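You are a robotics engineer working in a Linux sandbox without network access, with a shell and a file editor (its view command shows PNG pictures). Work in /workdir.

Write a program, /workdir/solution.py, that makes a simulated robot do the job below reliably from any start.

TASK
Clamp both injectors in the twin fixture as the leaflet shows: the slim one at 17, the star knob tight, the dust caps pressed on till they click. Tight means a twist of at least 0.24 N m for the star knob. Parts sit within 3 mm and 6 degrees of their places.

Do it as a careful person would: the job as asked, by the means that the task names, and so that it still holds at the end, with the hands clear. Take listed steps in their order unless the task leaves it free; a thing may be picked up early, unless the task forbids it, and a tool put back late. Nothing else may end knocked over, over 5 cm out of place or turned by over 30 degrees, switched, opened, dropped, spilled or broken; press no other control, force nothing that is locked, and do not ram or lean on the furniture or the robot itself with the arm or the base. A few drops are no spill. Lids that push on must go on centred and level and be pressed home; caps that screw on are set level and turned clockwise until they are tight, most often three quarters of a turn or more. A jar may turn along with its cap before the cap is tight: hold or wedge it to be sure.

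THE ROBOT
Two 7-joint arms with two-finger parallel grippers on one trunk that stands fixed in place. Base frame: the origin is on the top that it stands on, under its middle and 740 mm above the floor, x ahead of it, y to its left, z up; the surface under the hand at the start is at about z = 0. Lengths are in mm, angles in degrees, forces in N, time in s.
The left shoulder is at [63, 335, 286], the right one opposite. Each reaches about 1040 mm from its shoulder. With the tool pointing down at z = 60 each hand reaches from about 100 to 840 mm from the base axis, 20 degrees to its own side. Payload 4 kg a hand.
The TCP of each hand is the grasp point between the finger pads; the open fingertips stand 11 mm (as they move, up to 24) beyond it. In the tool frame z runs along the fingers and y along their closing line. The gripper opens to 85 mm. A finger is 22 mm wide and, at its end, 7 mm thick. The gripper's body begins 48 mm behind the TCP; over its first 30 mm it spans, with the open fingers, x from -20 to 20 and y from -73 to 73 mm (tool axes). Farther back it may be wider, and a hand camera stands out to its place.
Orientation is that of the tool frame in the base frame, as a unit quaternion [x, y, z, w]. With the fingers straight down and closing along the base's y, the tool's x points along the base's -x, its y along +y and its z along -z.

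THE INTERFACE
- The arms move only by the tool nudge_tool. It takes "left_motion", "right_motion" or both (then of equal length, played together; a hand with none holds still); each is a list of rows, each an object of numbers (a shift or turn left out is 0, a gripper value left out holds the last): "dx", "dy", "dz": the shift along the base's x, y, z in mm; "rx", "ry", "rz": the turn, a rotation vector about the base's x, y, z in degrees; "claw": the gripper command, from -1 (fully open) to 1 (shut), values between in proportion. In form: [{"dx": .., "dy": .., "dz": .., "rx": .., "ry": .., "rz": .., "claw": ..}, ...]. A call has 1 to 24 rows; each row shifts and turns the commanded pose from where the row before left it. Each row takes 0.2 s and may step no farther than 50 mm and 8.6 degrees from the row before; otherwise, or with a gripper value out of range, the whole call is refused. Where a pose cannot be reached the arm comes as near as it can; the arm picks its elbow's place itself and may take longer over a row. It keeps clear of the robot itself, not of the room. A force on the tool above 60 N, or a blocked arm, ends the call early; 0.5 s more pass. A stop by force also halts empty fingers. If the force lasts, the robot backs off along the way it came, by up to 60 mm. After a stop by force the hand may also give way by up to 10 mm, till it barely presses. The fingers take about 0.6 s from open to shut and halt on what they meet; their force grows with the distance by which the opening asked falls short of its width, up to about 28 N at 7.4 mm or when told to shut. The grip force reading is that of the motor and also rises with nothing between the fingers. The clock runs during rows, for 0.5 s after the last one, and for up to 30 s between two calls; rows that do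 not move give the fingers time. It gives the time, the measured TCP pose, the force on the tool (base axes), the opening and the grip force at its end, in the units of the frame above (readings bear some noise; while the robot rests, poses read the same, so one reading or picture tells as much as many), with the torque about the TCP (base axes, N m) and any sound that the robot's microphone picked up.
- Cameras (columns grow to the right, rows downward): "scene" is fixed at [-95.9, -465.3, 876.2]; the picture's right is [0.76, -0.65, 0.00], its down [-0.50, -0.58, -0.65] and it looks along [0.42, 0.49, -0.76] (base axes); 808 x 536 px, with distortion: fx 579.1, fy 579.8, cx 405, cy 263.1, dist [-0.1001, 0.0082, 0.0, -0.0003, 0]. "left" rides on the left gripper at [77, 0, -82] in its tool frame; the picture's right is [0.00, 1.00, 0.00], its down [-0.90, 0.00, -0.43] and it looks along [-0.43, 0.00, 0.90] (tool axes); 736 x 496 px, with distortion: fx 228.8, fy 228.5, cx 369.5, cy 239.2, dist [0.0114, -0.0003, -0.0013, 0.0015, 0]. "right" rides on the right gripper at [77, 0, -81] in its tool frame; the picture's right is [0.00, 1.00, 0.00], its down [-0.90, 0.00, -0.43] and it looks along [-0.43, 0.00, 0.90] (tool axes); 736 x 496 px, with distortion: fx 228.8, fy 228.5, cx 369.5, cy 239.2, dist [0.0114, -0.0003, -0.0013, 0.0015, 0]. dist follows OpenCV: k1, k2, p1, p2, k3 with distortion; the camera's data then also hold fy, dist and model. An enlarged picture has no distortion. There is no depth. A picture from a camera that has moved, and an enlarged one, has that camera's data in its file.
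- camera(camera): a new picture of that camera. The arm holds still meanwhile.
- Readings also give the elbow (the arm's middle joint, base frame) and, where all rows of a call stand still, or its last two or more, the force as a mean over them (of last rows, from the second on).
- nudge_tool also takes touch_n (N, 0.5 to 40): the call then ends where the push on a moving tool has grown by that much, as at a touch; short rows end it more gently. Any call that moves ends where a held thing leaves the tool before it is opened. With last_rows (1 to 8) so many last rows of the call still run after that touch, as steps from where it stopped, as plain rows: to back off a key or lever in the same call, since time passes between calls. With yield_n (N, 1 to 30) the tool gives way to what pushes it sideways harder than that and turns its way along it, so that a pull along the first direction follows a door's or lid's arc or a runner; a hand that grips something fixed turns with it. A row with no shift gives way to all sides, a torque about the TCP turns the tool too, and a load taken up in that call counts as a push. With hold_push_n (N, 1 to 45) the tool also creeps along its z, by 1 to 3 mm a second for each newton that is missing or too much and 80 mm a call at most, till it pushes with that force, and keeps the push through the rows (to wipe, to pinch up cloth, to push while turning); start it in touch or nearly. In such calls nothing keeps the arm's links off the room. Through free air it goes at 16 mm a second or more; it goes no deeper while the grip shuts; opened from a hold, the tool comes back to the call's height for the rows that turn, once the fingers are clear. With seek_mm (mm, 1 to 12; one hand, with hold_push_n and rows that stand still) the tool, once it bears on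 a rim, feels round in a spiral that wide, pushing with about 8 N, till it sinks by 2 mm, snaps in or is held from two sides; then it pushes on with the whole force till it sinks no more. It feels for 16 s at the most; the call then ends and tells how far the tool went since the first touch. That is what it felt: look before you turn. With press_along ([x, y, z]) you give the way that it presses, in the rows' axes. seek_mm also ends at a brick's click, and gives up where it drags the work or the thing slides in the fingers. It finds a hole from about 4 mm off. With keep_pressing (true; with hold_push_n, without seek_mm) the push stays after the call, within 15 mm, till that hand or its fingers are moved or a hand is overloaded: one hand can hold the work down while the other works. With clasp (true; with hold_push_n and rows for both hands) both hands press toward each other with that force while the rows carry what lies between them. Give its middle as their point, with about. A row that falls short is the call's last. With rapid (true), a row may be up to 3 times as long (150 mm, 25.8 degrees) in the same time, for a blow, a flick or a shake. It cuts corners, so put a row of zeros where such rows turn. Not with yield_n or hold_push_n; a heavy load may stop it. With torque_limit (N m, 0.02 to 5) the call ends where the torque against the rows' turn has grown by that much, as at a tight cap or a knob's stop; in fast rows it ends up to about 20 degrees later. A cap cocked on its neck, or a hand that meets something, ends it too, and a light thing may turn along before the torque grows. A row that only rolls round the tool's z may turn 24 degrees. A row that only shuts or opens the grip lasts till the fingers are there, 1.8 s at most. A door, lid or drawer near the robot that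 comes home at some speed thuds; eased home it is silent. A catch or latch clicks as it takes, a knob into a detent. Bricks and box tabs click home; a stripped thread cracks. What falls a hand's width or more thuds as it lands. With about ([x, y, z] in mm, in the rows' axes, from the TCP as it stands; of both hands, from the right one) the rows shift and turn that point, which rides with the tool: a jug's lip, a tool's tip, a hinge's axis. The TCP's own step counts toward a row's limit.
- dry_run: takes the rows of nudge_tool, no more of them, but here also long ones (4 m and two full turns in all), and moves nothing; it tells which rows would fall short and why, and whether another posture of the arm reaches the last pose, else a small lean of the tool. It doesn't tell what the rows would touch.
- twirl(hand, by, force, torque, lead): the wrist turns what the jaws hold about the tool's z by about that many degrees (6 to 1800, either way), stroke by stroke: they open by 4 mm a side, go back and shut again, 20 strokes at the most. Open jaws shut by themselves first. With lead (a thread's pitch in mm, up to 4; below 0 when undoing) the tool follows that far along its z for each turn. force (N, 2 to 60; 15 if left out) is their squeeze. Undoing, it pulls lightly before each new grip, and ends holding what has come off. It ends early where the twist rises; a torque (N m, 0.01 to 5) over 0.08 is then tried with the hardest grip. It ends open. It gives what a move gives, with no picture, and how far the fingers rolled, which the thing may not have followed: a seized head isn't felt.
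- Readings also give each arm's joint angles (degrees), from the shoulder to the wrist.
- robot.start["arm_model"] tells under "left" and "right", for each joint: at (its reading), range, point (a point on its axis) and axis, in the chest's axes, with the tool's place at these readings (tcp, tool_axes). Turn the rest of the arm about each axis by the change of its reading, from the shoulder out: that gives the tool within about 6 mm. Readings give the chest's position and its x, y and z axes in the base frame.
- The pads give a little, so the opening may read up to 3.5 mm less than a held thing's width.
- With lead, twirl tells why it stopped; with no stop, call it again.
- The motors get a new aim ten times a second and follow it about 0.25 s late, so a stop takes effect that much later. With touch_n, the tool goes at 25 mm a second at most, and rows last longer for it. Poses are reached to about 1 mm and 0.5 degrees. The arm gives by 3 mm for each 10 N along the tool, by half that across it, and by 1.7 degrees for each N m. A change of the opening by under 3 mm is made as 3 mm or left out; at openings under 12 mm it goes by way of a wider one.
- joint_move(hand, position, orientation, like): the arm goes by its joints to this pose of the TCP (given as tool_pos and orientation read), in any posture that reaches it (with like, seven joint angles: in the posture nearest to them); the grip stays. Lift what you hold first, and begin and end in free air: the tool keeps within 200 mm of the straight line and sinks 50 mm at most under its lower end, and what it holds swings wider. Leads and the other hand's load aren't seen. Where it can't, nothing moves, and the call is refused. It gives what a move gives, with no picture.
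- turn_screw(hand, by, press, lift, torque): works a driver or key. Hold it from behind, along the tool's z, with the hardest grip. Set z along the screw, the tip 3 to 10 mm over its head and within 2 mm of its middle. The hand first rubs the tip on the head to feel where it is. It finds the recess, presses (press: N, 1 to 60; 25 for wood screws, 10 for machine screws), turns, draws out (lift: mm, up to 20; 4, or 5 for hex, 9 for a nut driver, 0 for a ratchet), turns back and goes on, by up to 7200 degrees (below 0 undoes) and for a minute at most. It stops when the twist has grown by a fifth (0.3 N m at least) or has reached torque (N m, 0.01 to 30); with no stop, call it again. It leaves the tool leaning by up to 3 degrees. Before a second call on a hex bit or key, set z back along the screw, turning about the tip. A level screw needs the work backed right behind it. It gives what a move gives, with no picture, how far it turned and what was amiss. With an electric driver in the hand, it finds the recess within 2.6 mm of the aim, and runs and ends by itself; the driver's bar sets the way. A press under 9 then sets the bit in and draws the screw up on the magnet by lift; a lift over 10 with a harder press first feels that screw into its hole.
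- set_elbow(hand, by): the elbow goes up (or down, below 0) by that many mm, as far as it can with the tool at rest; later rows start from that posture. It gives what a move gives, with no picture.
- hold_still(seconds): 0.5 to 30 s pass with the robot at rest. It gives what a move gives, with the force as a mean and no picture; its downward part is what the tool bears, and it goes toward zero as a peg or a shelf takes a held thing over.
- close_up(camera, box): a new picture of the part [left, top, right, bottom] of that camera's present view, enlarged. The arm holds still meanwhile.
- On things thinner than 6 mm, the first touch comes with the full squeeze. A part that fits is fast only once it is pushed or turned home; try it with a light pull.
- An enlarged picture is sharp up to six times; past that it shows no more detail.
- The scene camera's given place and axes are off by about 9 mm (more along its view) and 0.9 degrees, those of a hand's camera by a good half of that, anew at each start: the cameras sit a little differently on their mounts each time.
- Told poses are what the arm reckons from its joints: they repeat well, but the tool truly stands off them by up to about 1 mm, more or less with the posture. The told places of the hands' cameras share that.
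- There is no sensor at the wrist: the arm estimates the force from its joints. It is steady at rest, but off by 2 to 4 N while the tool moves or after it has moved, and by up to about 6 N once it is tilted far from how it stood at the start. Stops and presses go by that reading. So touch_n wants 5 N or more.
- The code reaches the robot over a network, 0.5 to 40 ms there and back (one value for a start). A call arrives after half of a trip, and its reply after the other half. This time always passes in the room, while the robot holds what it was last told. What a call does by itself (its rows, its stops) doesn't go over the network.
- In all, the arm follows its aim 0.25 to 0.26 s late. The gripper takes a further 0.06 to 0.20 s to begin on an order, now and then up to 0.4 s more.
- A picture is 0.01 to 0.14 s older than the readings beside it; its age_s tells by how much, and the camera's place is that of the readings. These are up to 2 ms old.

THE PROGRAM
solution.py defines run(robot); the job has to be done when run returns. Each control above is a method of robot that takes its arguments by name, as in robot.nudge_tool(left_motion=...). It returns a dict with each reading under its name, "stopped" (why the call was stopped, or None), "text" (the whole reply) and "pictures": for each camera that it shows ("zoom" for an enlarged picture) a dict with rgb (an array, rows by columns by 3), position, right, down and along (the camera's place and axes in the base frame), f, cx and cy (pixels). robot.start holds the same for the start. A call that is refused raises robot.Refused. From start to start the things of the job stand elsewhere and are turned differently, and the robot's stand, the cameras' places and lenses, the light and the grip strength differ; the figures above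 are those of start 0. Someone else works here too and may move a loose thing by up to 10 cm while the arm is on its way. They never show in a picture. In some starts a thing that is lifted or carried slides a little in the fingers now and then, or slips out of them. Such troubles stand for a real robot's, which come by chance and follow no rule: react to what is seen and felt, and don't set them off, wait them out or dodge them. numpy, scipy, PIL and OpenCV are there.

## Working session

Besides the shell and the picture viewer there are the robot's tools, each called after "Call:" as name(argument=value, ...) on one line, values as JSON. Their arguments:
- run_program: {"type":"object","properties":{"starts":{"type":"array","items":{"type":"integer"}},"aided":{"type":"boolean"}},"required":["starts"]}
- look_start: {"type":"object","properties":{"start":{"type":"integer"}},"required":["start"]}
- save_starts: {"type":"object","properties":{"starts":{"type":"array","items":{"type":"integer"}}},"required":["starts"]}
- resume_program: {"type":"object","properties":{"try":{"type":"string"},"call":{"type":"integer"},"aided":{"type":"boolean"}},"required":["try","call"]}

Start 0 reads:
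clock: 0.0
left_tool_pos: [361.0, 105.2, 423.4]
left_orientation: [0.0, 1.0, 0.0, 0.0]
left_contact_force: [0.0, 0.0, 0.0]
left_moment: [0.0, 0.0, 0.0]
left_width: 85.2
left_grasp_force: 0.1
left_joint angles: [30.6, 8.8, -7.4, 75.5, 1.2, 95.6, 142.2]
left_elbow: [118.1, 302.0, 702.1]
right_tool_pos: [403.5, -220.8, 343.0]
right_orientation: [0.0, 1.0, 0.001, 0.001]
right_contact_force: [0.0, 0.0, 0.0]
right_moment: [0.0, 0.0, 0.0]
right_width: 85.2
right_grasp_force: 0.0
right_joint angles: [-38.5, 21.5, -77.9, 91.1, 21.0, 84.5, 139.3]
right_elbow: [170.0, -430.0, 680.0]
chest position: [0.1, -0.1, 285.9]
chest axes: [[1.0, 0.0004, 0.0], [-0.0004, 1.0, 0.0], [0.0, 0.0, 1.0]]
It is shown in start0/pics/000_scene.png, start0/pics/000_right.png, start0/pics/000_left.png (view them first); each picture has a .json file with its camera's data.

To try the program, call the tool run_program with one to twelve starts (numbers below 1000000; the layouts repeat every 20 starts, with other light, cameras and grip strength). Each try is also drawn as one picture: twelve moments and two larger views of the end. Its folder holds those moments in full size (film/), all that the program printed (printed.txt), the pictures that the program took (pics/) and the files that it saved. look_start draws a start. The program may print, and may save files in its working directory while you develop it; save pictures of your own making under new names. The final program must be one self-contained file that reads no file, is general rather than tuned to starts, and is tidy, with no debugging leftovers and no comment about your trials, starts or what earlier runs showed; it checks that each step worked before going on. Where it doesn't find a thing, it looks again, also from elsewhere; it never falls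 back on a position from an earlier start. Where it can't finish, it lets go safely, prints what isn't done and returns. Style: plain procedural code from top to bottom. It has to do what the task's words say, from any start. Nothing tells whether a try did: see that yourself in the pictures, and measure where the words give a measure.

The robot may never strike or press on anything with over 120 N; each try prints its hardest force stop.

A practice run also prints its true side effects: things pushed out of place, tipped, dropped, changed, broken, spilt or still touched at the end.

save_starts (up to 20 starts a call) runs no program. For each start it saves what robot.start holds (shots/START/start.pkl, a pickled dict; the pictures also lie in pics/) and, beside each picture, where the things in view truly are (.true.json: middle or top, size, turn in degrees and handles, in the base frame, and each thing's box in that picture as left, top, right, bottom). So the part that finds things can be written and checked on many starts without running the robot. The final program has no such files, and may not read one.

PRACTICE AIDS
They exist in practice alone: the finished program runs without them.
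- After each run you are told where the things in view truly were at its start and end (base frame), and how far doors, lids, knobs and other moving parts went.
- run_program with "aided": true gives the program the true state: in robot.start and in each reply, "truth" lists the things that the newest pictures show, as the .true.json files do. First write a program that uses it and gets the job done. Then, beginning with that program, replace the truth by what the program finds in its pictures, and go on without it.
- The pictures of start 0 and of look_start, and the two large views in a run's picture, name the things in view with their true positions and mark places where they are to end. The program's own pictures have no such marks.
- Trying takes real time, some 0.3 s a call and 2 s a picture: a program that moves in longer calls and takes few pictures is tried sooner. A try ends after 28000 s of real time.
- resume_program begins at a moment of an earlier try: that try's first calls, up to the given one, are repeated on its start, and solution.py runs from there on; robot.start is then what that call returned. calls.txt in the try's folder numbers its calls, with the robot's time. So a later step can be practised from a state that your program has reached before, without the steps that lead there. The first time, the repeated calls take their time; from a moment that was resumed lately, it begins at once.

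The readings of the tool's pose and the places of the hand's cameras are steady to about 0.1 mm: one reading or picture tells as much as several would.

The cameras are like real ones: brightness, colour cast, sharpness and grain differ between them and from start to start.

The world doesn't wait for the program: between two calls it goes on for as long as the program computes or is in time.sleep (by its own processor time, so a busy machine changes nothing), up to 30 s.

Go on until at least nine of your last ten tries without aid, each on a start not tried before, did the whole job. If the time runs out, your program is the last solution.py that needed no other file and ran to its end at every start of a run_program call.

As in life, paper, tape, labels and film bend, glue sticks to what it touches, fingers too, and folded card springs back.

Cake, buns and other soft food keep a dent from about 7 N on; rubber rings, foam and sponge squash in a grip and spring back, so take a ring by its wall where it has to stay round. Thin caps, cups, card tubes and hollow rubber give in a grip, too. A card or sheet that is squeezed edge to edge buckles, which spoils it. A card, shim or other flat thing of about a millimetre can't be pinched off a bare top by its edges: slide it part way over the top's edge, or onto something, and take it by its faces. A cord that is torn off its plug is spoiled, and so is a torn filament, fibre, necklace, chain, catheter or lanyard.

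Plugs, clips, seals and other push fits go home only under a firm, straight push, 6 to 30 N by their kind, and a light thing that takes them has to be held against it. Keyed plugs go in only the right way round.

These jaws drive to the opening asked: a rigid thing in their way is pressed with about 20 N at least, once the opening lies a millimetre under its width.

```bash
cd /workdir; ls -laR . | head -50; cat start0/pics/*.json; nproc; free -g; python3 -V
```

```text
.:
total 16
drwxr-xr-x  4 agent agent 4096 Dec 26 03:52 .
drwxr-xr-x 22 root  root  4096 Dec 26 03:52 ..
drwxr-xr-x  2 agent agent 4096 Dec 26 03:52 pics
drwxr-xr-x  3 agent agent 4096 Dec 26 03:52 start0

./pics:
total 8
drwxr-xr-x 2 agent agent 4096 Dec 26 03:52 .
drwxr-xr-x 4 agent agent 4096 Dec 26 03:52 ..

./start0:
total 12
drwxr-xr-x 3 agent agent 4096 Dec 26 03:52 .
drwxr-xr-x 4 agent agent 4096 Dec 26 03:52 ..
drwxr-xr-x 2 agent agent 4096 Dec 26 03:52 pics

./start0/pics:
total 1624
drwxr-xr-x 2 agent agent   4096 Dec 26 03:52 .
drwxr-xr-x 3 agent agent   4096 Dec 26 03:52 ..
-rw-r--r-- 1 agent agent    270 Jan  1  1970 000_left.json
-rw-r--r-- 1 agent agent 434651 Jan  1  1970 000_left.png
-rw-r--r-- 1 agent agent    270 Jan  1  1970 000_right.json
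-rw-r--r-- 1 agent agent 533797 Jan  1  1970 000_right.png
-rw-r--r-- 1 agent agent    272 Jan  1  1970 000_scene.json
-rw-r--r-- 1 agent agent 664454 Jan  1  1970 000_scene.png
{"position": [283.7, 104.4, 504.5], "right": [-0.001, 1.0, 0.0005], "down": [0.9025, 0.0007, 0.4309], "along": [0.4309, 0.0009, -0.9025], "f": 228.8, "cx": 369.5, "cy": 239.2, "fy": 228.5, "dist": [0.0114, -0.0003, -0.0013, 0.0015, 0], "model": "radial", "age_s": 0.023}{"position": [326.5, -221.3, 424.7], "right": [-0.0012, 1.0, 0.0024], "down": [0.9018, -0.0, 0.4323], "along": [0.4323, 0.0027, -0.9018], "f": 228.8, "cx": 369.5, "cy": 239.2, "fy": 228.5, "dist": [0.0114, -0.0003, -0.0013, 0.0015, 0], "model": "radial", "age_s": 0.024}{"position": [-95.9, -465.3, 876.2], "right": [0.7577, -0.6526, 0.0], "down": [-0.4976, -0.5778, -0.6469], "along": [0.4222, 0.4902, -0.7626], "f": 579.1, "cx": 405.0, "cy": 263.1, "fy": 579.8, "dist": [-0.1001, 0.0082, 0.0, -0.0003, 0], "model": "radial", "age_s": 0.029}2
               total        used        free      shared  buff/cache   available
Mem:               3           0           3           0           0           3
Swap:              0           0           0
Python 3.13.15
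```

View /workdir/start0/pics/000_scene.png

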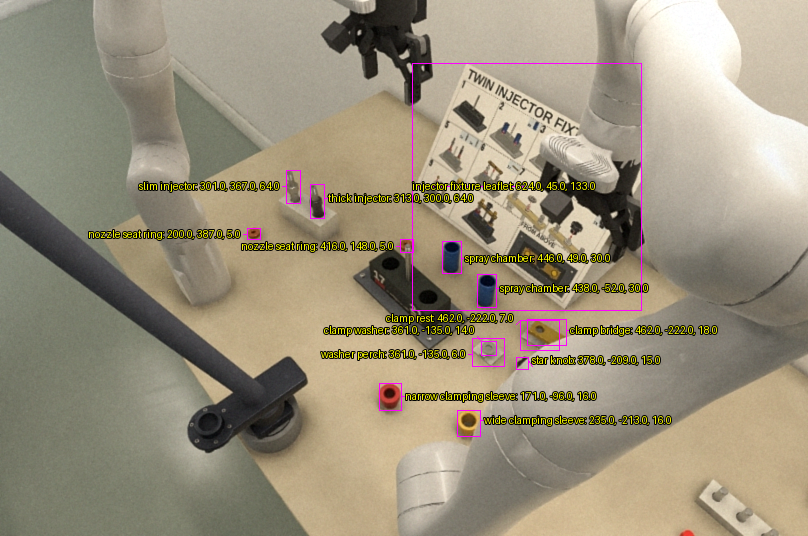

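View /workdir/start0/pics/000_right.png

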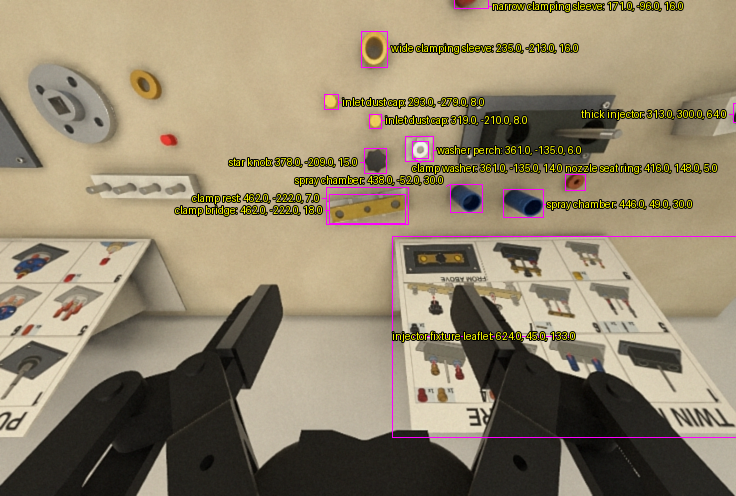

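View /workdir/start0/pics/000_left.png

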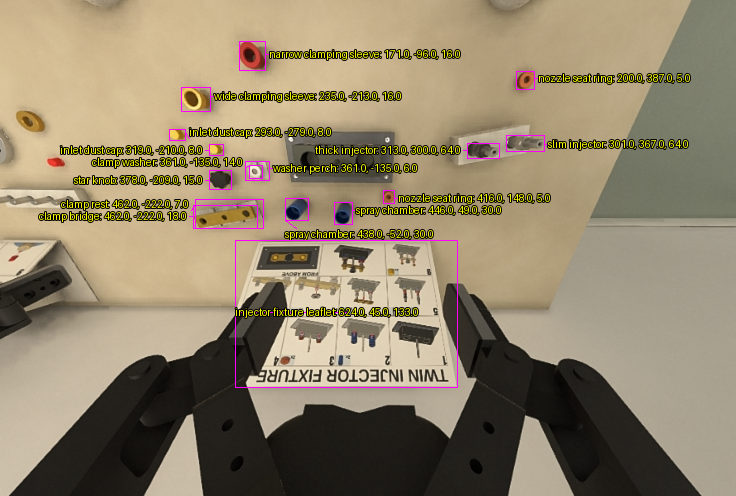

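Call:
save_starts(starts=[0,1,2,3,4,5,6,7,8,9,10,11,12,13,14,15,16,17,18,19])

```text
shots/0: start.pkl, pics/000_scene.true.json, pics/000_right.true.json, pics/000_left.true.json
shots/1: start.pkl, pics/000_scene.true.json, pics/000_right.true.json, pics/000_left.true.json
shots/2: start.pkl, pics/000_scene.true.json, pics/000_right.true.json, pics/000_left.true.json
shots/3: start.pkl, pics/000_scene.true.json, pics/000_right.true.json, pics/000_left.true.json
shots/4: start.pkl, pics/000_scene.true.json, pics/000_right.true.json, pics/000_left.true.json
shots/5: start.pkl, pics/000_scene.true.json, pics/000_right.true.json, pics/000_left.true.json
shots/6: start.pkl, pics/000_scene.true.json, pics/000_right.true.json, pics/000_left.true.json
shots/7: start.pkl, pics/000_scene.true.json, pics/000_right.true.json, pics/000_left.true.json
shots/8: start.pkl, pics/000_scene.true.json, pics/000_right.true.json, pics/000_left.true.json
shots/9: start.pkl, pics/000_scene.true.json, pics/000_right.true.json, pics/000_left.true.json
shots/10: start.pkl, pics/000_scene.true.json, pics/000_right.true.json, pics/000_left.true.json
shots/11: start.pkl, pics/000_scene.true.json, pics/000_right.true.json, pics/000_left.true.json
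shots/12: start.pkl, pics/000_scene.true.json, pics/000_right.true.json, pics/000_left.true.json
shots/13: start.pkl, pics/000_scene.true.json, pics/000_right.true.json, pics/000_left.true.json
shots/14: start.pkl, pics/000_scene.true.json, pics/000_right.true.json, pics/000_left.true.json
shots/15: start.pkl, pics/000_scene.true.json, pics/000_right.true.json, pics/000_left.true.json
shots/16: start.pkl, pics/000_scene.true.json, pics/000_right.true.json, pics/000_left.true.json
shots/17: start.pkl, pics/000_scene.true.json, pics/000_right.true.json, pics/000_left.true.json
shots/18: start.pkl, pics/000_scene.true.json, pics/000_right.true.json, pics/000_left.true.json
shots/19: start.pkl, pics/000_scene.true.json, pics/000_right.true.json, pics/000_left.true.json
```

```bash
cd /workdir; ls shots/0 shots/0/pics; cat shots/0/pics/000_scene.true.json; echo; python3 -c "
import pickle
s=pickle.load(open('shots/0/start.pkl','rb'))
for k,v in s.items():
    if k=='pictures':
        for c,p in v.items(): print(c,{a:(b if a!='rgb' else b.shape) for a,b in p.items()})
    else: print(k,repr(v))
"
```

```text
shots/0:
pics
start.pkl

shots/0/pics:
000_left.json
000_left.png
000_left.true.json
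000_right.json
000_right.png
000_right.true.json
000_scene.json
000_scene.png
000_scene.true.json
{"time_s": 0.0, "things": [{"name": "spray chamber", "centre": [438.0, -52.0, 30.0], "size": [32.0, 32.0, 60.0], "yaw": -85.0, "tilt": 0, "foot_top_z": [0.0, 60.0], "box": [477, 274, 496, 307]}, {"name": "nozzle seat ring", "centre": [200.0, 387.0, 5.0], "size": [25.0, 25.0, 10.0], "yaw": 33.0, "tilt": 0, "foot_top_z": [0.0, 10.0], "box": [247, 228, 260, 239]}, {"name": "narrow clamping sleeve", "centre": [171.0, -96.0, 16.0], "size": [34.0, 34.0, 32.0], "yaw": 132.0, "tilt": 0, "foot_top_z": [0.0, 32.0], "box": [379, 383, 401, 410]}, {"name": "slim injector", "centre": [301.0, 367.0, 64.0], "size": [23.0, 23.0, 120.0], "yaw": -80.0, "tilt": 1, "foot_top_z": [4.0, 124.0], "box": [286, 170, 300, 203]}, {"name": "spray chamber", "centre": [446.0, 49.0, 30.0], "size": [32.0, 32.0, 60.0], "yaw": -136.0, "tilt": 0, "foot_top_z": [0.0, 60.0], "box": [442, 241, 461, 273]}, {"name": "nozzle seat ring", "centre": [416.0, 148.0, 5.0], "size": [25.0, 25.0, 10.0], "yaw": 167.0, "tilt": 0, "foot_top_z": [0.0, 10.0], "box": [400, 239, 413, 252]}, {"name": "wide clamping sleeve", "centre": [235.0, -213.0, 16.0], "size": [34.0, 34.0, 32.0], "yaw": -107.0, "tilt": 0, "foot_top_z": [0.0, 32.0], "box": [457, 410, 480, 436]}, {"name": "thick injector", "centre": [313.0, 300.0, 64.0], "size": [23.0, 23.0, 120.0], "yaw": -80.0, "tilt": 1, "foot_top_z": [4.0, 124.0], "box": [310, 184, 324, 218]}, {"name": "clamp bridge", "centre": [462.0, -222.0, 18.0], "size": [136.0, 28.0, 10.0], "yaw": -79.0, "tilt": 0, "foot_top_z": [13.0, 23.0], "box": [527, 319, 566, 345]}, {"name": "clamp washer", "centre": [361.0, -135.0, 14.0], "size": [25.0, 25.0, 4.0], "yaw": -87.0, "tilt": 0, "foot_top_z": [12.0, 16.0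], "box": [481, 341, 496, 355]}, {"name": "inlet dust cap", "centre": [293.0, -279.0, 8.0], "size": [18.0, 19.0, 16.0], "yaw": -136.0, "tilt": 0, "foot_top_z": [0.0, 16.0]}, {"name": "inlet dust cap", "centre": [319.0, -210.0, 8.0], "size": [18.0, 19.0, 16.0], "yaw": -126.0, "tilt": 0, "foot_top_z": [0.0, 16.0]}, {"name": "star knob", "centre": [378.0, -209.0, 15.0], "size": [35.0, 34.0, 30.0], "yaw": 141.0, "tilt": 0, "foot_top_z": [0.0, 30.0], "box": [516, 357, 528, 369]}, {"name": "clamp rest", "centre": [462.0, -222.0, 7.0], "size": [150.0, 44.0, 13.0], "yaw": -79.0, "tilt": 0, "foot_top_z": [0.0, 13.0], "box": [520, 320, 559, 350]}, {"name": "washer perch", "centre": [361.0, -135.0, 6.0], "size": [44.0, 36.0, 12.0], "yaw": -87.0, "tilt": 0, "foot_top_z": [0.0, 12.0], "box": [472, 338, 504, 366]}, {"name": "injector fixture leaflet", "centre": [624.0, 45.0, 133.0], "size": [420.0, 193.0, 265.0], "yaw": -89.0, "tilt": 0, "foot_top_z": [0.0, 265.0], "box": [412, 63, 641, 310]}]}
stopped None
text 'clock: 0.0\nleft_tool_pos: [361.0, 105.2, 423.4]\nleft_orientation: [0.0, 1.0, 0.0, 0.0]\nleft_contact_force: [0.0, 0.0, 0.0]\nleft_moment: [0.0, 0.0, 0.0]\nleft_width: 85.2\nleft_grasp_force: 0.1\nleft_joint angles: [30.6, 8.8, -7.4, 75.5, 1.2, 95.6, 142.2]\nleft_elbow: [118.1, 302.0, 702.1]\nright_tool_pos: [403.5, -220.8, 343.0]\nright_orientation: [0.0, 1.0, 0.001, 0.001]\nright_contact_force: [0.0, 0.0, 0.0]\nright_moment: [0.0, 0.0, 0.0]\nright_width: 85.2\nright_grasp_force: 0.0\nright_joint angles: [-38.5, 21.5, -77.9, 91.1, 21.0, 84.5, 139.3]\nright_elbow: [170.0, -430.0, 680.0]\nchest position: [0.1, -0.1, 285.9]\nchest axes: [[1.0, 0.0004, 0.0], [-0.0004, 1.0, 0.0], [0.0, 0.0, 1.0]]'
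clock 0.0
left_tool_pos [361.0, 105.2, 423.4]
left_orientation [0.0, 1.0, 0.0, 0.0]
left_contact_force [0.0, 0.0, 0.0]
left_moment [0.0, 0.0, 0.0]
left_width 85.2
left_grasp_force 0.1
left_joint angles [30.6, 8.8, -7.4, 75.5, 1.2, 95.6, 142.2]
left_elbow [118.1, 302.0, 702.1]
right_tool_pos [403.5, -220.8, 343.0]
right_orientation [0.0, 1.0, 0.001, 0.001]
right_contact_force [0.0, 0.0, 0.0]
right_moment [0.0, 0.0, 0.0]
right_width 85.2
right_grasp_force 0.0
right_joint angles [-38.5, 21.5, -77.9, 91.1, 21.0, 84.5, 139.3]
right_elbow [170.0, -430.0, 680.0]
chest position [0.1, -0.1, 285.9]
chest axes [[1.0, 0.0004, 0.0], [-0.0004, 1.0, 0.0], [0.0, 0.0, 1.0]]
scene {'position': array([ -95.9, -465.3,  876.2]), 'right': array([ 0.7577, -0.6526,  0.    ]), 'down': array([-0.4976, -0.5778, -0.6469]), 'along': array([ 0.4222,  0.4902, -0.7626]), 'f': 579.1, 'cx': 405.0, 'cy': 263.1, 'fy': 579.8, 'dist': array([-0.1001,  0.0082,  0.    , -0.0003,  0.    ]), 'model': 'radial', 'age_s': 0.029, 'rgb': (536, 808, 3)}
right {'position': array([ 326.5, -221.3,  424.7]), 'right': array([-0.0012,  1.    ,  0.0024]), 'down': array([ 0.9018, -0.    ,  0.4323]), 'along': array([ 0.4323,  0.0027, -0.9018]), 'f': 228.8, 'cx': 369.5, 'cy': 239.2, 'fy': 228.5, 'dist': array([ 0.0114, -0.0003, -0.0013,  0.0015,  0.    ]), 'model': 'radial', 'age_s': 0.024, 'rgb': (496, 736, 3)}
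left {'position': array([283.7, 104.4, 504.5]), 'right': array([-1.e-03,  1.e+00,  5.e-04]), 'down': array([9.025e-01, 7.000e-04, 4.309e-01]), 'along': array([ 4.309e-01,  9.000e-04, -9.025e-01]), 'f': 228.8, 'cx': 369.5, 'cy': 239.2, 'fy': 228.5, 'dist': array([ 0.0114, -0.0003, -0.0013,  0.0015,  0.    ]), 'model': 'radial', 'age_s': 0.023, 'rgb': (496, 736, 3)}
arm_model {'left': {'at': [30.56, 8.85, -7.45, 75.55, 1.18, 95.64, 142.2], 'range': [[-175.0, 175.0], [-126.0, 126.0], [-175.0, 175.0], [2.0, 145.0], [-175.0, 175.0], [-117.0, 117.0], [-175.0, 175.0]], 'point': [[60.0, 330.0, -128.3], [62.7, 334.6, 0.0], [93.8, 323.7, 207.9], [117.8, 302.2, 415.9], [277.7, 170.0, 436.7], [360.9, 105.3, 447.2], [360.9, 105.1, 279.7]], 'axis': [[0.0, 0.0, -1.0], [0.5084, 0.8611, 0.0], [0.1324, -0.0782, 0.9881], [0.6145, 0.7887, -0.0199], [0.7862, -0.61, 0.099], [0.613, 0.7901, 0.0005], [0.0008, 0.0, -1.0]], 'slides': [False, False, False, False, False, False, False], 'tcp': [361.0, 105.1, 137.7], 'tool_axes': [[-1.0, 0.0002, -0.0008], [0.0002, 1.0, 0.0], [0.0008, 0.0, -1.0]]}, 'right': {'at': [-38.48, 21.47, -77.94, 91.07, 21.05, 84.46, 139.33], 'range': [[-175.0, 175.0], [-126.0, 126.0], [-175.0, 175.0], [2.0, 145.0], [-175.0, 175.0], [-117.0, 117.0], [-175.0, 175.0]], 'point': [[60.0, -330.0, -128.3], [56.7, -334.2, 0.0], [113.0, -387.1, 195.8], [169.5, -430.3, 393.9], [323.2, -290.5, 376.6], [403.1, -221.6, 366.7], [403.3, -221.1, 199.2]], 'axis': [[0.0, 0.0, 1.0], [0.6222, 0.7829, 0.0], [-0.2865, 0.2277, -0.9306], [-0.5826, 0.7298, 0.3579], [-0.7552, -0.6488, 0.0938], [-0.6517, 0.7585, 0.0003], [-0.0019, -0.002, 1.0]], 'slides': [False, False, False, False, False, False, False], 'tcp': [403.5, -220.8, 57.2], 'tool_axes': [[-1.0, 0.0001, -0.0019], [0.0001, 1.0, 0.002], [0.0019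, 0.002, -1.0]]}}
```

```bash
cd /workdir; cat > solution.py <<'EOF'
import numpy as np
from PIL import Image
def run(robot):
    r = robot.close_up(camera="left", box=[226,235,467,397])
    print(r["text"]); print({k:(v if k!='rgb' else v.shape) for k,v in r["pictures"]["zoom"].items()})
    r = robot.nudge_tool(right_motion=[{"dy":-40}]*5)
    print(r["text"]); print(r.keys(), r["pictures"].keys())
    r = robot.nudge_tool(left_motion=[{"dy":-12,"dz":-25,"ry":-6, "dx":15}]*5)
    print(r["text"])
    r = robot.camera(camera="left")
    r = robot.camera(camera="scene")
    for box in ([412,60,642,190],[412,180,642,315],[345,235,460,350],[270,160,345,240],[470,310,580,385]):
        r = robot.close_up(camera="scene", box=box)
EOF
```

```text
(no output)
```

Call:
run_program(starts=[0], aided=true)

```text
start 0: the program ran to its end; ended at 4 s after 10 calls; force stops 0; side effects: none; picture: runs/002_start0/film.png
truly, at the start (base frame, mm): spray chamber middle [438.0, -52.0, 30.0], turned -85.0 degrees; nozzle seat ring middle [200.0, 387.0, 5.0], turned 33.0 degrees; narrow clamping sleeve middle [171.0, -96.0, 16.0], turned 132.0 degrees; slim injector middle [301.0, 367.0, 64.0], turned -80.0 degrees; spray chamber middle [446.0, 49.0, 30.0], turned -136.0 degrees; nozzle seat ring middle [416.0, 148.0, 5.0], turned 167.0 degrees; wide clamping sleeve middle [235.0, -213.0, 16.0], turned -107.0 degrees; thick injector middle [313.0, 300.0, 64.0], turned -80.0 degrees; clamp bridge middle [462.0, -222.0, 18.0], turned -79.0 degrees; clamp washer middle [361.0, -135.0, 14.0], turned -87.0 degrees; inlet dust cap middle [293.0, -279.0, 8.0], turned -136.0 degrees; inlet dust cap middle [319.0, -210.0, 8.0], turned -126.0 degrees;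 star knob middle [378.0, -209.0, 15.0], turned 141.0 degrees; clamp rest middle [462.0, -222.0, 7.0], turned -79.0 degrees; washer perch middle [361.0, -135.0, 6.0], turned -87.0 degrees; injector fixture leaflet middle [624.0, 45.0, 133.0], turned -89.0 degrees
truly, at the end (base frame, mm): spray chamber middle [438.0, -52.0, 30.0], turned -85.0 degrees; nozzle seat ring middle [200.0, 387.0, 5.0], turned 33.0 degrees; narrow clamping sleeve middle [171.0, -96.0, 16.0], turned 132.0 degrees; slim injector middle [301.0, 367.0, 64.0], turned -80.0 degrees; spray chamber middle [446.0, 49.0, 30.0], turned -136.0 degrees; nozzle seat ring middle [416.0, 148.0, 5.0], turned 167.0 degrees; wide clamping sleeve middle [235.0, -213.0, 16.0], turned -107.0 degrees; thick injector middle [313.0, 300.0, 64.0], turned -80.0 degrees; clamp bridge middle [462.0, -222.0, 18.0], turned -79.0 degrees; clamp washer middle [361.0, -135.0, 14.0], turned -87.0 degrees; inlet dust cap middle [293.0, -279.0, 8.0], turned -136.0 degrees; inlet dust cap middle [319.0, -210.0, 8.0], turned -126.0 degrees; star knob middle [378.0, -209.0, 15.0], turned 141.0 degrees; injector fixture leaflet middle [624.0, 45.0, 133.0], turned -89.0 degrees; drive pin middle [425.0, -547.0, 26.0], turned -90.0 degrees; washer perch middle [361.0, -135.0, 6.0], turned -87.0 degrees
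3.06 times; it has an f, cx and cy of its own
{'position': array([283.8, 104.5, 504.4]), 'right': array([-1.e-03,  1.e+00,  8.e-04]), 'down': array([9.023e-01, 5.000e-04, 4.312e-01]), 'along': array([ 0.4312,  0.0011, -0.9023]), 'f': 700.3, 'cx': 438.5, 'cy': 14.6, 'age_s': 0.04, 'rgb': (499, 736, 3)}
clock: 2.3
left_tool_pos: [361.0, 105.2, 423.4]
left_orientation: [0.0, 1.0, 0.0, 0.0]
left_contact_force: [-0.3, 0.0, 0.4]
left_moment: [-0.01, -0.04, 0.0]
left_width: 85.2
left_grasp_force: 0.1
left_joint angles: [30.5, 8.8, -7.4, 75.6, 1.2, 95.6, 142.2]
left_elbow: [118.1, 302.0, 702.1]
right_tool_pos: [403.2, -419.8, 343.4]
right_orientation: [0.0, 1.0, 0.001, 0.001]
right_contact_force: [-0.6, 0.7, 0.5]
right_moment: [0.09, -0.04, 0.08]
right_width: 85.2
right_grasp_force: 0.0
right_joint angles: [-73.2, 29.9, -91.6, 91.8, 29.8, 89.1, 160.9]
right_elbow: [107.9, -528.9, 654.0]
right joints allow a turn about the tool's z of: [360.0, -40.0]
chest position: [0.1, -0.1, 285.9]
chest axes: [[1.0, 0.0, 0.0], [0.0, 1.0, 0.0], [0.0, 0.0, 1.0]]
dict_keys(['stopped', 'text', 'clock', 'left_tool_pos', 'left_orientation', 'left_contact_force', 'left_moment', 'left_width', 'left_grasp_force', 'left_joint angles', 'left_elbow', 'right_tool_pos', 'right_orientation', 'right_contact_force', 'right_moment', 'right_width', 'right_grasp_force', 'right_joint angles', 'right_elbow', "right joints allow a turn about the tool's z of", 'chest position', 'chest axes', 'truth', 'pictures']) dict_keys([])
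clock: 3.8
left_tool_pos: [435.7, 45.3, 298.0]
left_orientation: [-0.002, 0.967, 0.002, 0.256]
left_contact_force: [0.8, 0.0, 1.9]
left_moment: [0.24, 0.25, -0.21]
left_width: 85.2
left_grasp_force: 0.1
left_joint angles: [43.5, 11.0, -10.1, 104.0, 33.4, 51.5, 108.6]
left_elbow: [120.9, 278.9, 699.0]
right_tool_pos: [403.2, -419.8, 343.3]
right_orientation: [0.0, 1.0, 0.001, 0.001]
right_contact_force: [-0.7, 0.7, 0.5]
right_moment: [0.09, -0.04, 0.08]
right_width: 85.2
right_grasp_force: 0.0
right_joint angles: [-73.2, 29.9, -91.6, 91.8, 29.8, 89.1, 160.9]
right_elbow: [107.9, -528.9, 654.0]
left joints allow a turn about the tool's z of: [70.0, -360.0]
chest position: [0.1, -0.1, 285.9]
chest axes: [[1.0, 0.0, 0.0], [0.0, 1.0, 0.0], [0.0, 0.0, 1.0]]
```

```bash
cd /workdir; ls -R runs/002_start0; cat runs/002_start0/calls.txt
```

```text
runs/002_start0:
calls.txt
film
film.png
pics
printed.txt
solution.py

runs/002_start0/film:
00_0s.png
01_0s.png
02_0s.png
03_4s.png
04_4s.png
05_4s.png
06_4s.png
07_4s.png
08_4s.png
09_4s.png
10_4s.png
11_4s.png

runs/002_start0/pics:
000_left.json
000_left.png
000_right.json
000_right.png
000_scene.json
000_scene.png
001_zoom.json
001_zoom.png
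004_left.json
004_left.png
005_scene.json
005_scene.png
006_zoom.json
006_zoom.png
007_zoom.json
007_zoom.png
008_zoom.json
008_zoom.png
009_zoom.json
009_zoom.png
010_zoom.json
010_zoom.png
1 0.1 s close_up
2 2.3 s nudge_tool
3 3.8 s nudge_tool
4 3.8 s camera
5 3.9 s camera
6 3.9 s close_up
7 3.9 s close_up
8 4.0 s close_up
9 4.0 s close_up
10 4.0 s close_up
```

View /workdir/runs/002_start0/pics/001_zoom.png

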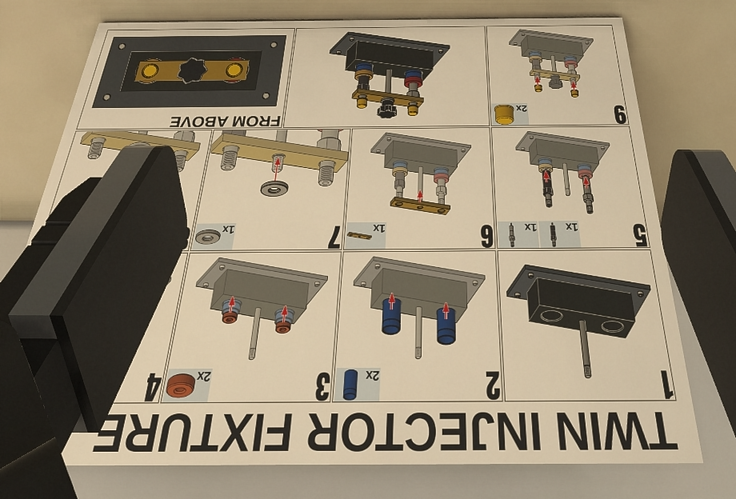

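View /workdir/runs/002_start0/pics/004_left.png

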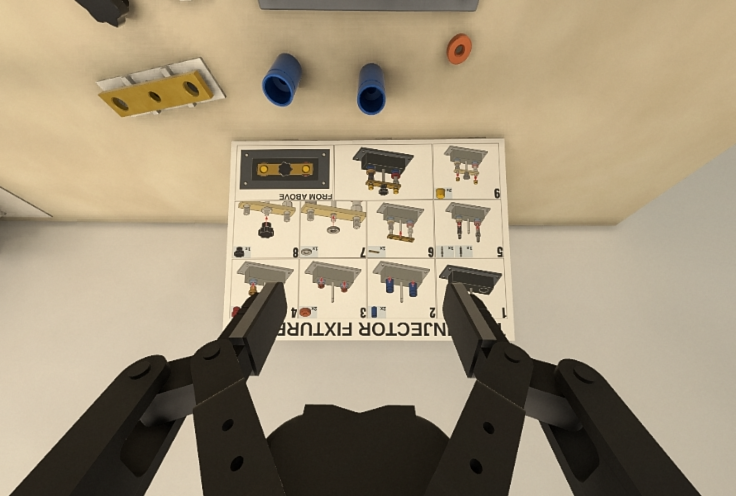

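View /workdir/runs/002_start0/pics/008_zoom.png

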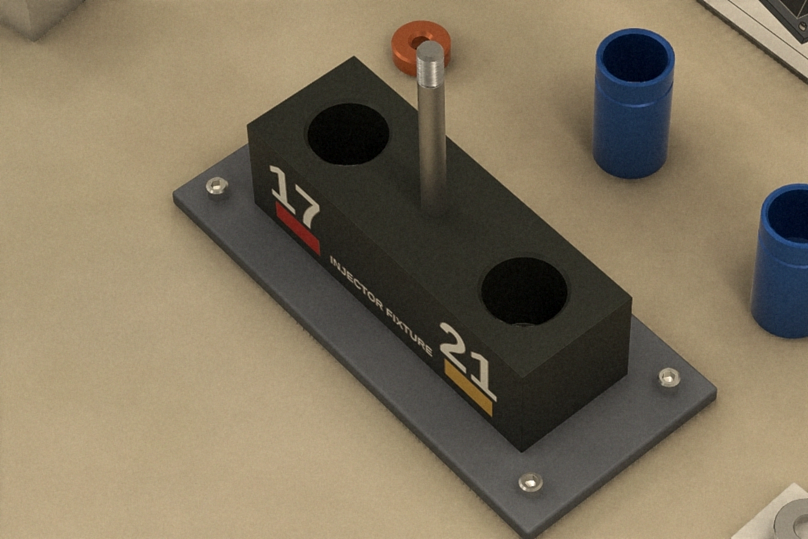

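```bash
cd /workdir; cat > solution.py <<'EOF'
import numpy as np
from PIL import Image
def run(robot):
    r = robot.nudge_tool(right_motion=[{"dy":-40}]*5)
    r = robot.nudge_tool(left_motion=[{"dy":-12,"dz":-35,"ry":-8.5, "dx":12}]*5+[{"ry":-8.5,"dx":20}]*3)
    print(r["text"])
    r = robot.camera(camera="left")
    p = r["pictures"]["left"]
    Image.fromarray(p["rgb"]).save("a.png")
    def proj(P):
        d=np.array(P)-p["position"]
        return p["cx"]+p["f"]*d@p["right"]/(d@p["along"]), p["cy"]+p["f"]*d@p["down"]/(d@p["along"])
    # leaflet plane
    for i,(z,x) in enumerate([(195,660),(120,615),(45,570)]):
        for j,y in enumerate([145,-55]):
            u,v=proj([x,y,z])
            q=robot.close_up(camera="left", box=[int(u-95),int(v-55),int(u+95),int(v+55)])
            Image.fromarray(q["pictures"]["zoom"]["rgb"][::-1,::-1]).save(f"leaf{i}{j}.png")
EOF
```

```text
(no output)
```

Call:
run_program(starts=[0], aided=true)

```text
start 0: the program crashed; ended at 6 s after 8 calls; force stops 0; side effects: none; picture: runs/003_start0/film.png
truly, at the start (base frame, mm): spray chamber middle [438.0, -52.0, 30.0], turned -85.0 degrees; nozzle seat ring middle [200.0, 387.0, 5.0], turned 33.0 degrees; narrow clamping sleeve middle [171.0, -96.0, 16.0], turned 132.0 degrees; slim injector middle [301.0, 367.0, 64.0], turned -80.0 degrees; spray chamber middle [446.0, 49.0, 30.0], turned -136.0 degrees; nozzle seat ring middle [416.0, 148.0, 5.0], turned 167.0 degrees; wide clamping sleeve middle [235.0, -213.0, 16.0], turned -107.0 degrees; thick injector middle [313.0, 300.0, 64.0], turned -80.0 degrees; clamp bridge middle [462.0, -222.0, 18.0], turned -79.0 degrees; clamp washer middle [361.0, -135.0, 14.0], turned -87.0 degrees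; inlet dust cap middle [293.0, -279.0, 8.0], turned -136.0 degrees; inlet dust cap middle [319.0, -210.0, 8.0], turned -126.0 degrees; star knob middle [378.0, -209.0, 15.0], turned 141.0 degrees; clamp rest middle [462.0, -222.0, 7.0], turned -79.0 degrees; washer perch middle [361.0, -135.0, 6.0], turned -87.0 degrees; injector fixture leaflet middle [624.0, 45.0, 133.0], turned -89.0 degrees
truly, at the end (base frame, mm): spray chamber middle [438.0, -52.0, 30.0], turned -85.0 degrees; nozzle seat ring middle [200.0, 387.0, 5.0], turned 33.0 degrees; narrow clamping sleeve middle [171.0, -96.0, 16.0], turned 132.0 degrees; slim injector middle [301.0, 367.0, 64.0], turned -80.0 degrees; spray chamber middle [446.0, 49.0, 30.0], turned -136.0 degrees; nozzle seat ring middle [416.0, 148.0, 5.0], turned 167.0 degrees; wide clamping sleeve middle [235.0, -213.0, 16.0], turned -107.0 degrees; clamp bridge middle [462.0, -222.0, 18.0], turned -79.0 degrees; clamp washer middle [361.0, -135.0, 14.0], turned -87.0 degrees; inlet dust cap middle [293.0, -279.0, 8.0], turned -136.0 degrees; inlet dust cap middle [319.0, -210.0, 8.0], turned -126.0 degrees; star knob middle [378.0, -209.0, 15.0], turned 141.0 degrees; injector fixture leaflet middle [624.0, 45.0, 133.0], turned -89.0 degrees; washer perch middle [361.0, -135.0, 6.0], turned -87.0 degrees; drive pin middle [425.0, -547.0, 26.0], turned -90.0 degrees; drive pin middle [425.0, -589.0, 26.0], turned -90.0 degrees
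clock: 4.8
left_tool_pos: [480.7, 44.6, 248.5]
left_orientation: [-0.002, 0.83, 0.0, 0.558]
left_contact_force: [1.3, 1.8, -0.9]
left_moment: [0.14, -0.15, -0.46]
left_width: 85.2
left_grasp_force: 0.1
left_joint angles: [60.7, 28.4, -5.3, 129.7, 104.9, 62.7, 23.6]
left_elbow: [161.9, 157.9, 656.0]
right_tool_pos: [403.1, -420.9, 343.0]
right_orientation: [0.0, 1.0, 0.001, 0.001]
right_contact_force: [-1.2, 1.5, 0.1]
right_moment: [-0.05, -0.14, 0.08]
right_width: 85.2
right_grasp_force: 0.0
right_joint angles: [-73.3, 30.0, -91.6, 91.8, 29.9, 89.1, 161.0]
right_elbow: [106.9, -529.9, 653.0]
left joints allow a turn about the tool's z of: [150.0, -200.0]
chest position: [0.1, -0.1, 285.9]
chest axes: [[1.0, 0.0, 0.0], [0.0, 1.0, 0.0], [0.0, 0.0, 1.0]]
Traceback (most recent call last):
  File "solution.py", line 17, in run
    q=robot.close_up(camera="left", box=[int(u-95),int(v-55),int(u+95),int(v+55)])
Refused: -31 is not a number from 0 to 496
```

```bash
cd /workdir; ls runs/003_start0 runs/003_start0/pics; cd runs/003_start0; python3 -c "
from PIL import Image
ims=[Image.open(f'leaf{i}{j}.png') for i in range(2) for j in range(2)]
w,h=ims[0].size
o=Image.new('RGB',(2*w,2*h))
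for k,im in enumerate(ims): o.paste(im,((k%2)*w,(k//2)*h))
o.save('/workdir/pics/leaf.png')"
```

```text
runs/003_start0:
a.png
calls.txt
film
film.png
leaf00.png
leaf01.png
leaf10.png
leaf11.png
pics
printed.txt
solution.py

runs/003_start0/pics:
000_left.json
000_left.png
000_right.json
000_right.png
000_scene.json
000_scene.png
003_left.json
003_left.png
004_zoom.json
004_zoom.png
005_zoom.json
005_zoom.png
007_zoom.json
007_zoom.png
008_zoom.json
008_zoom.png
```

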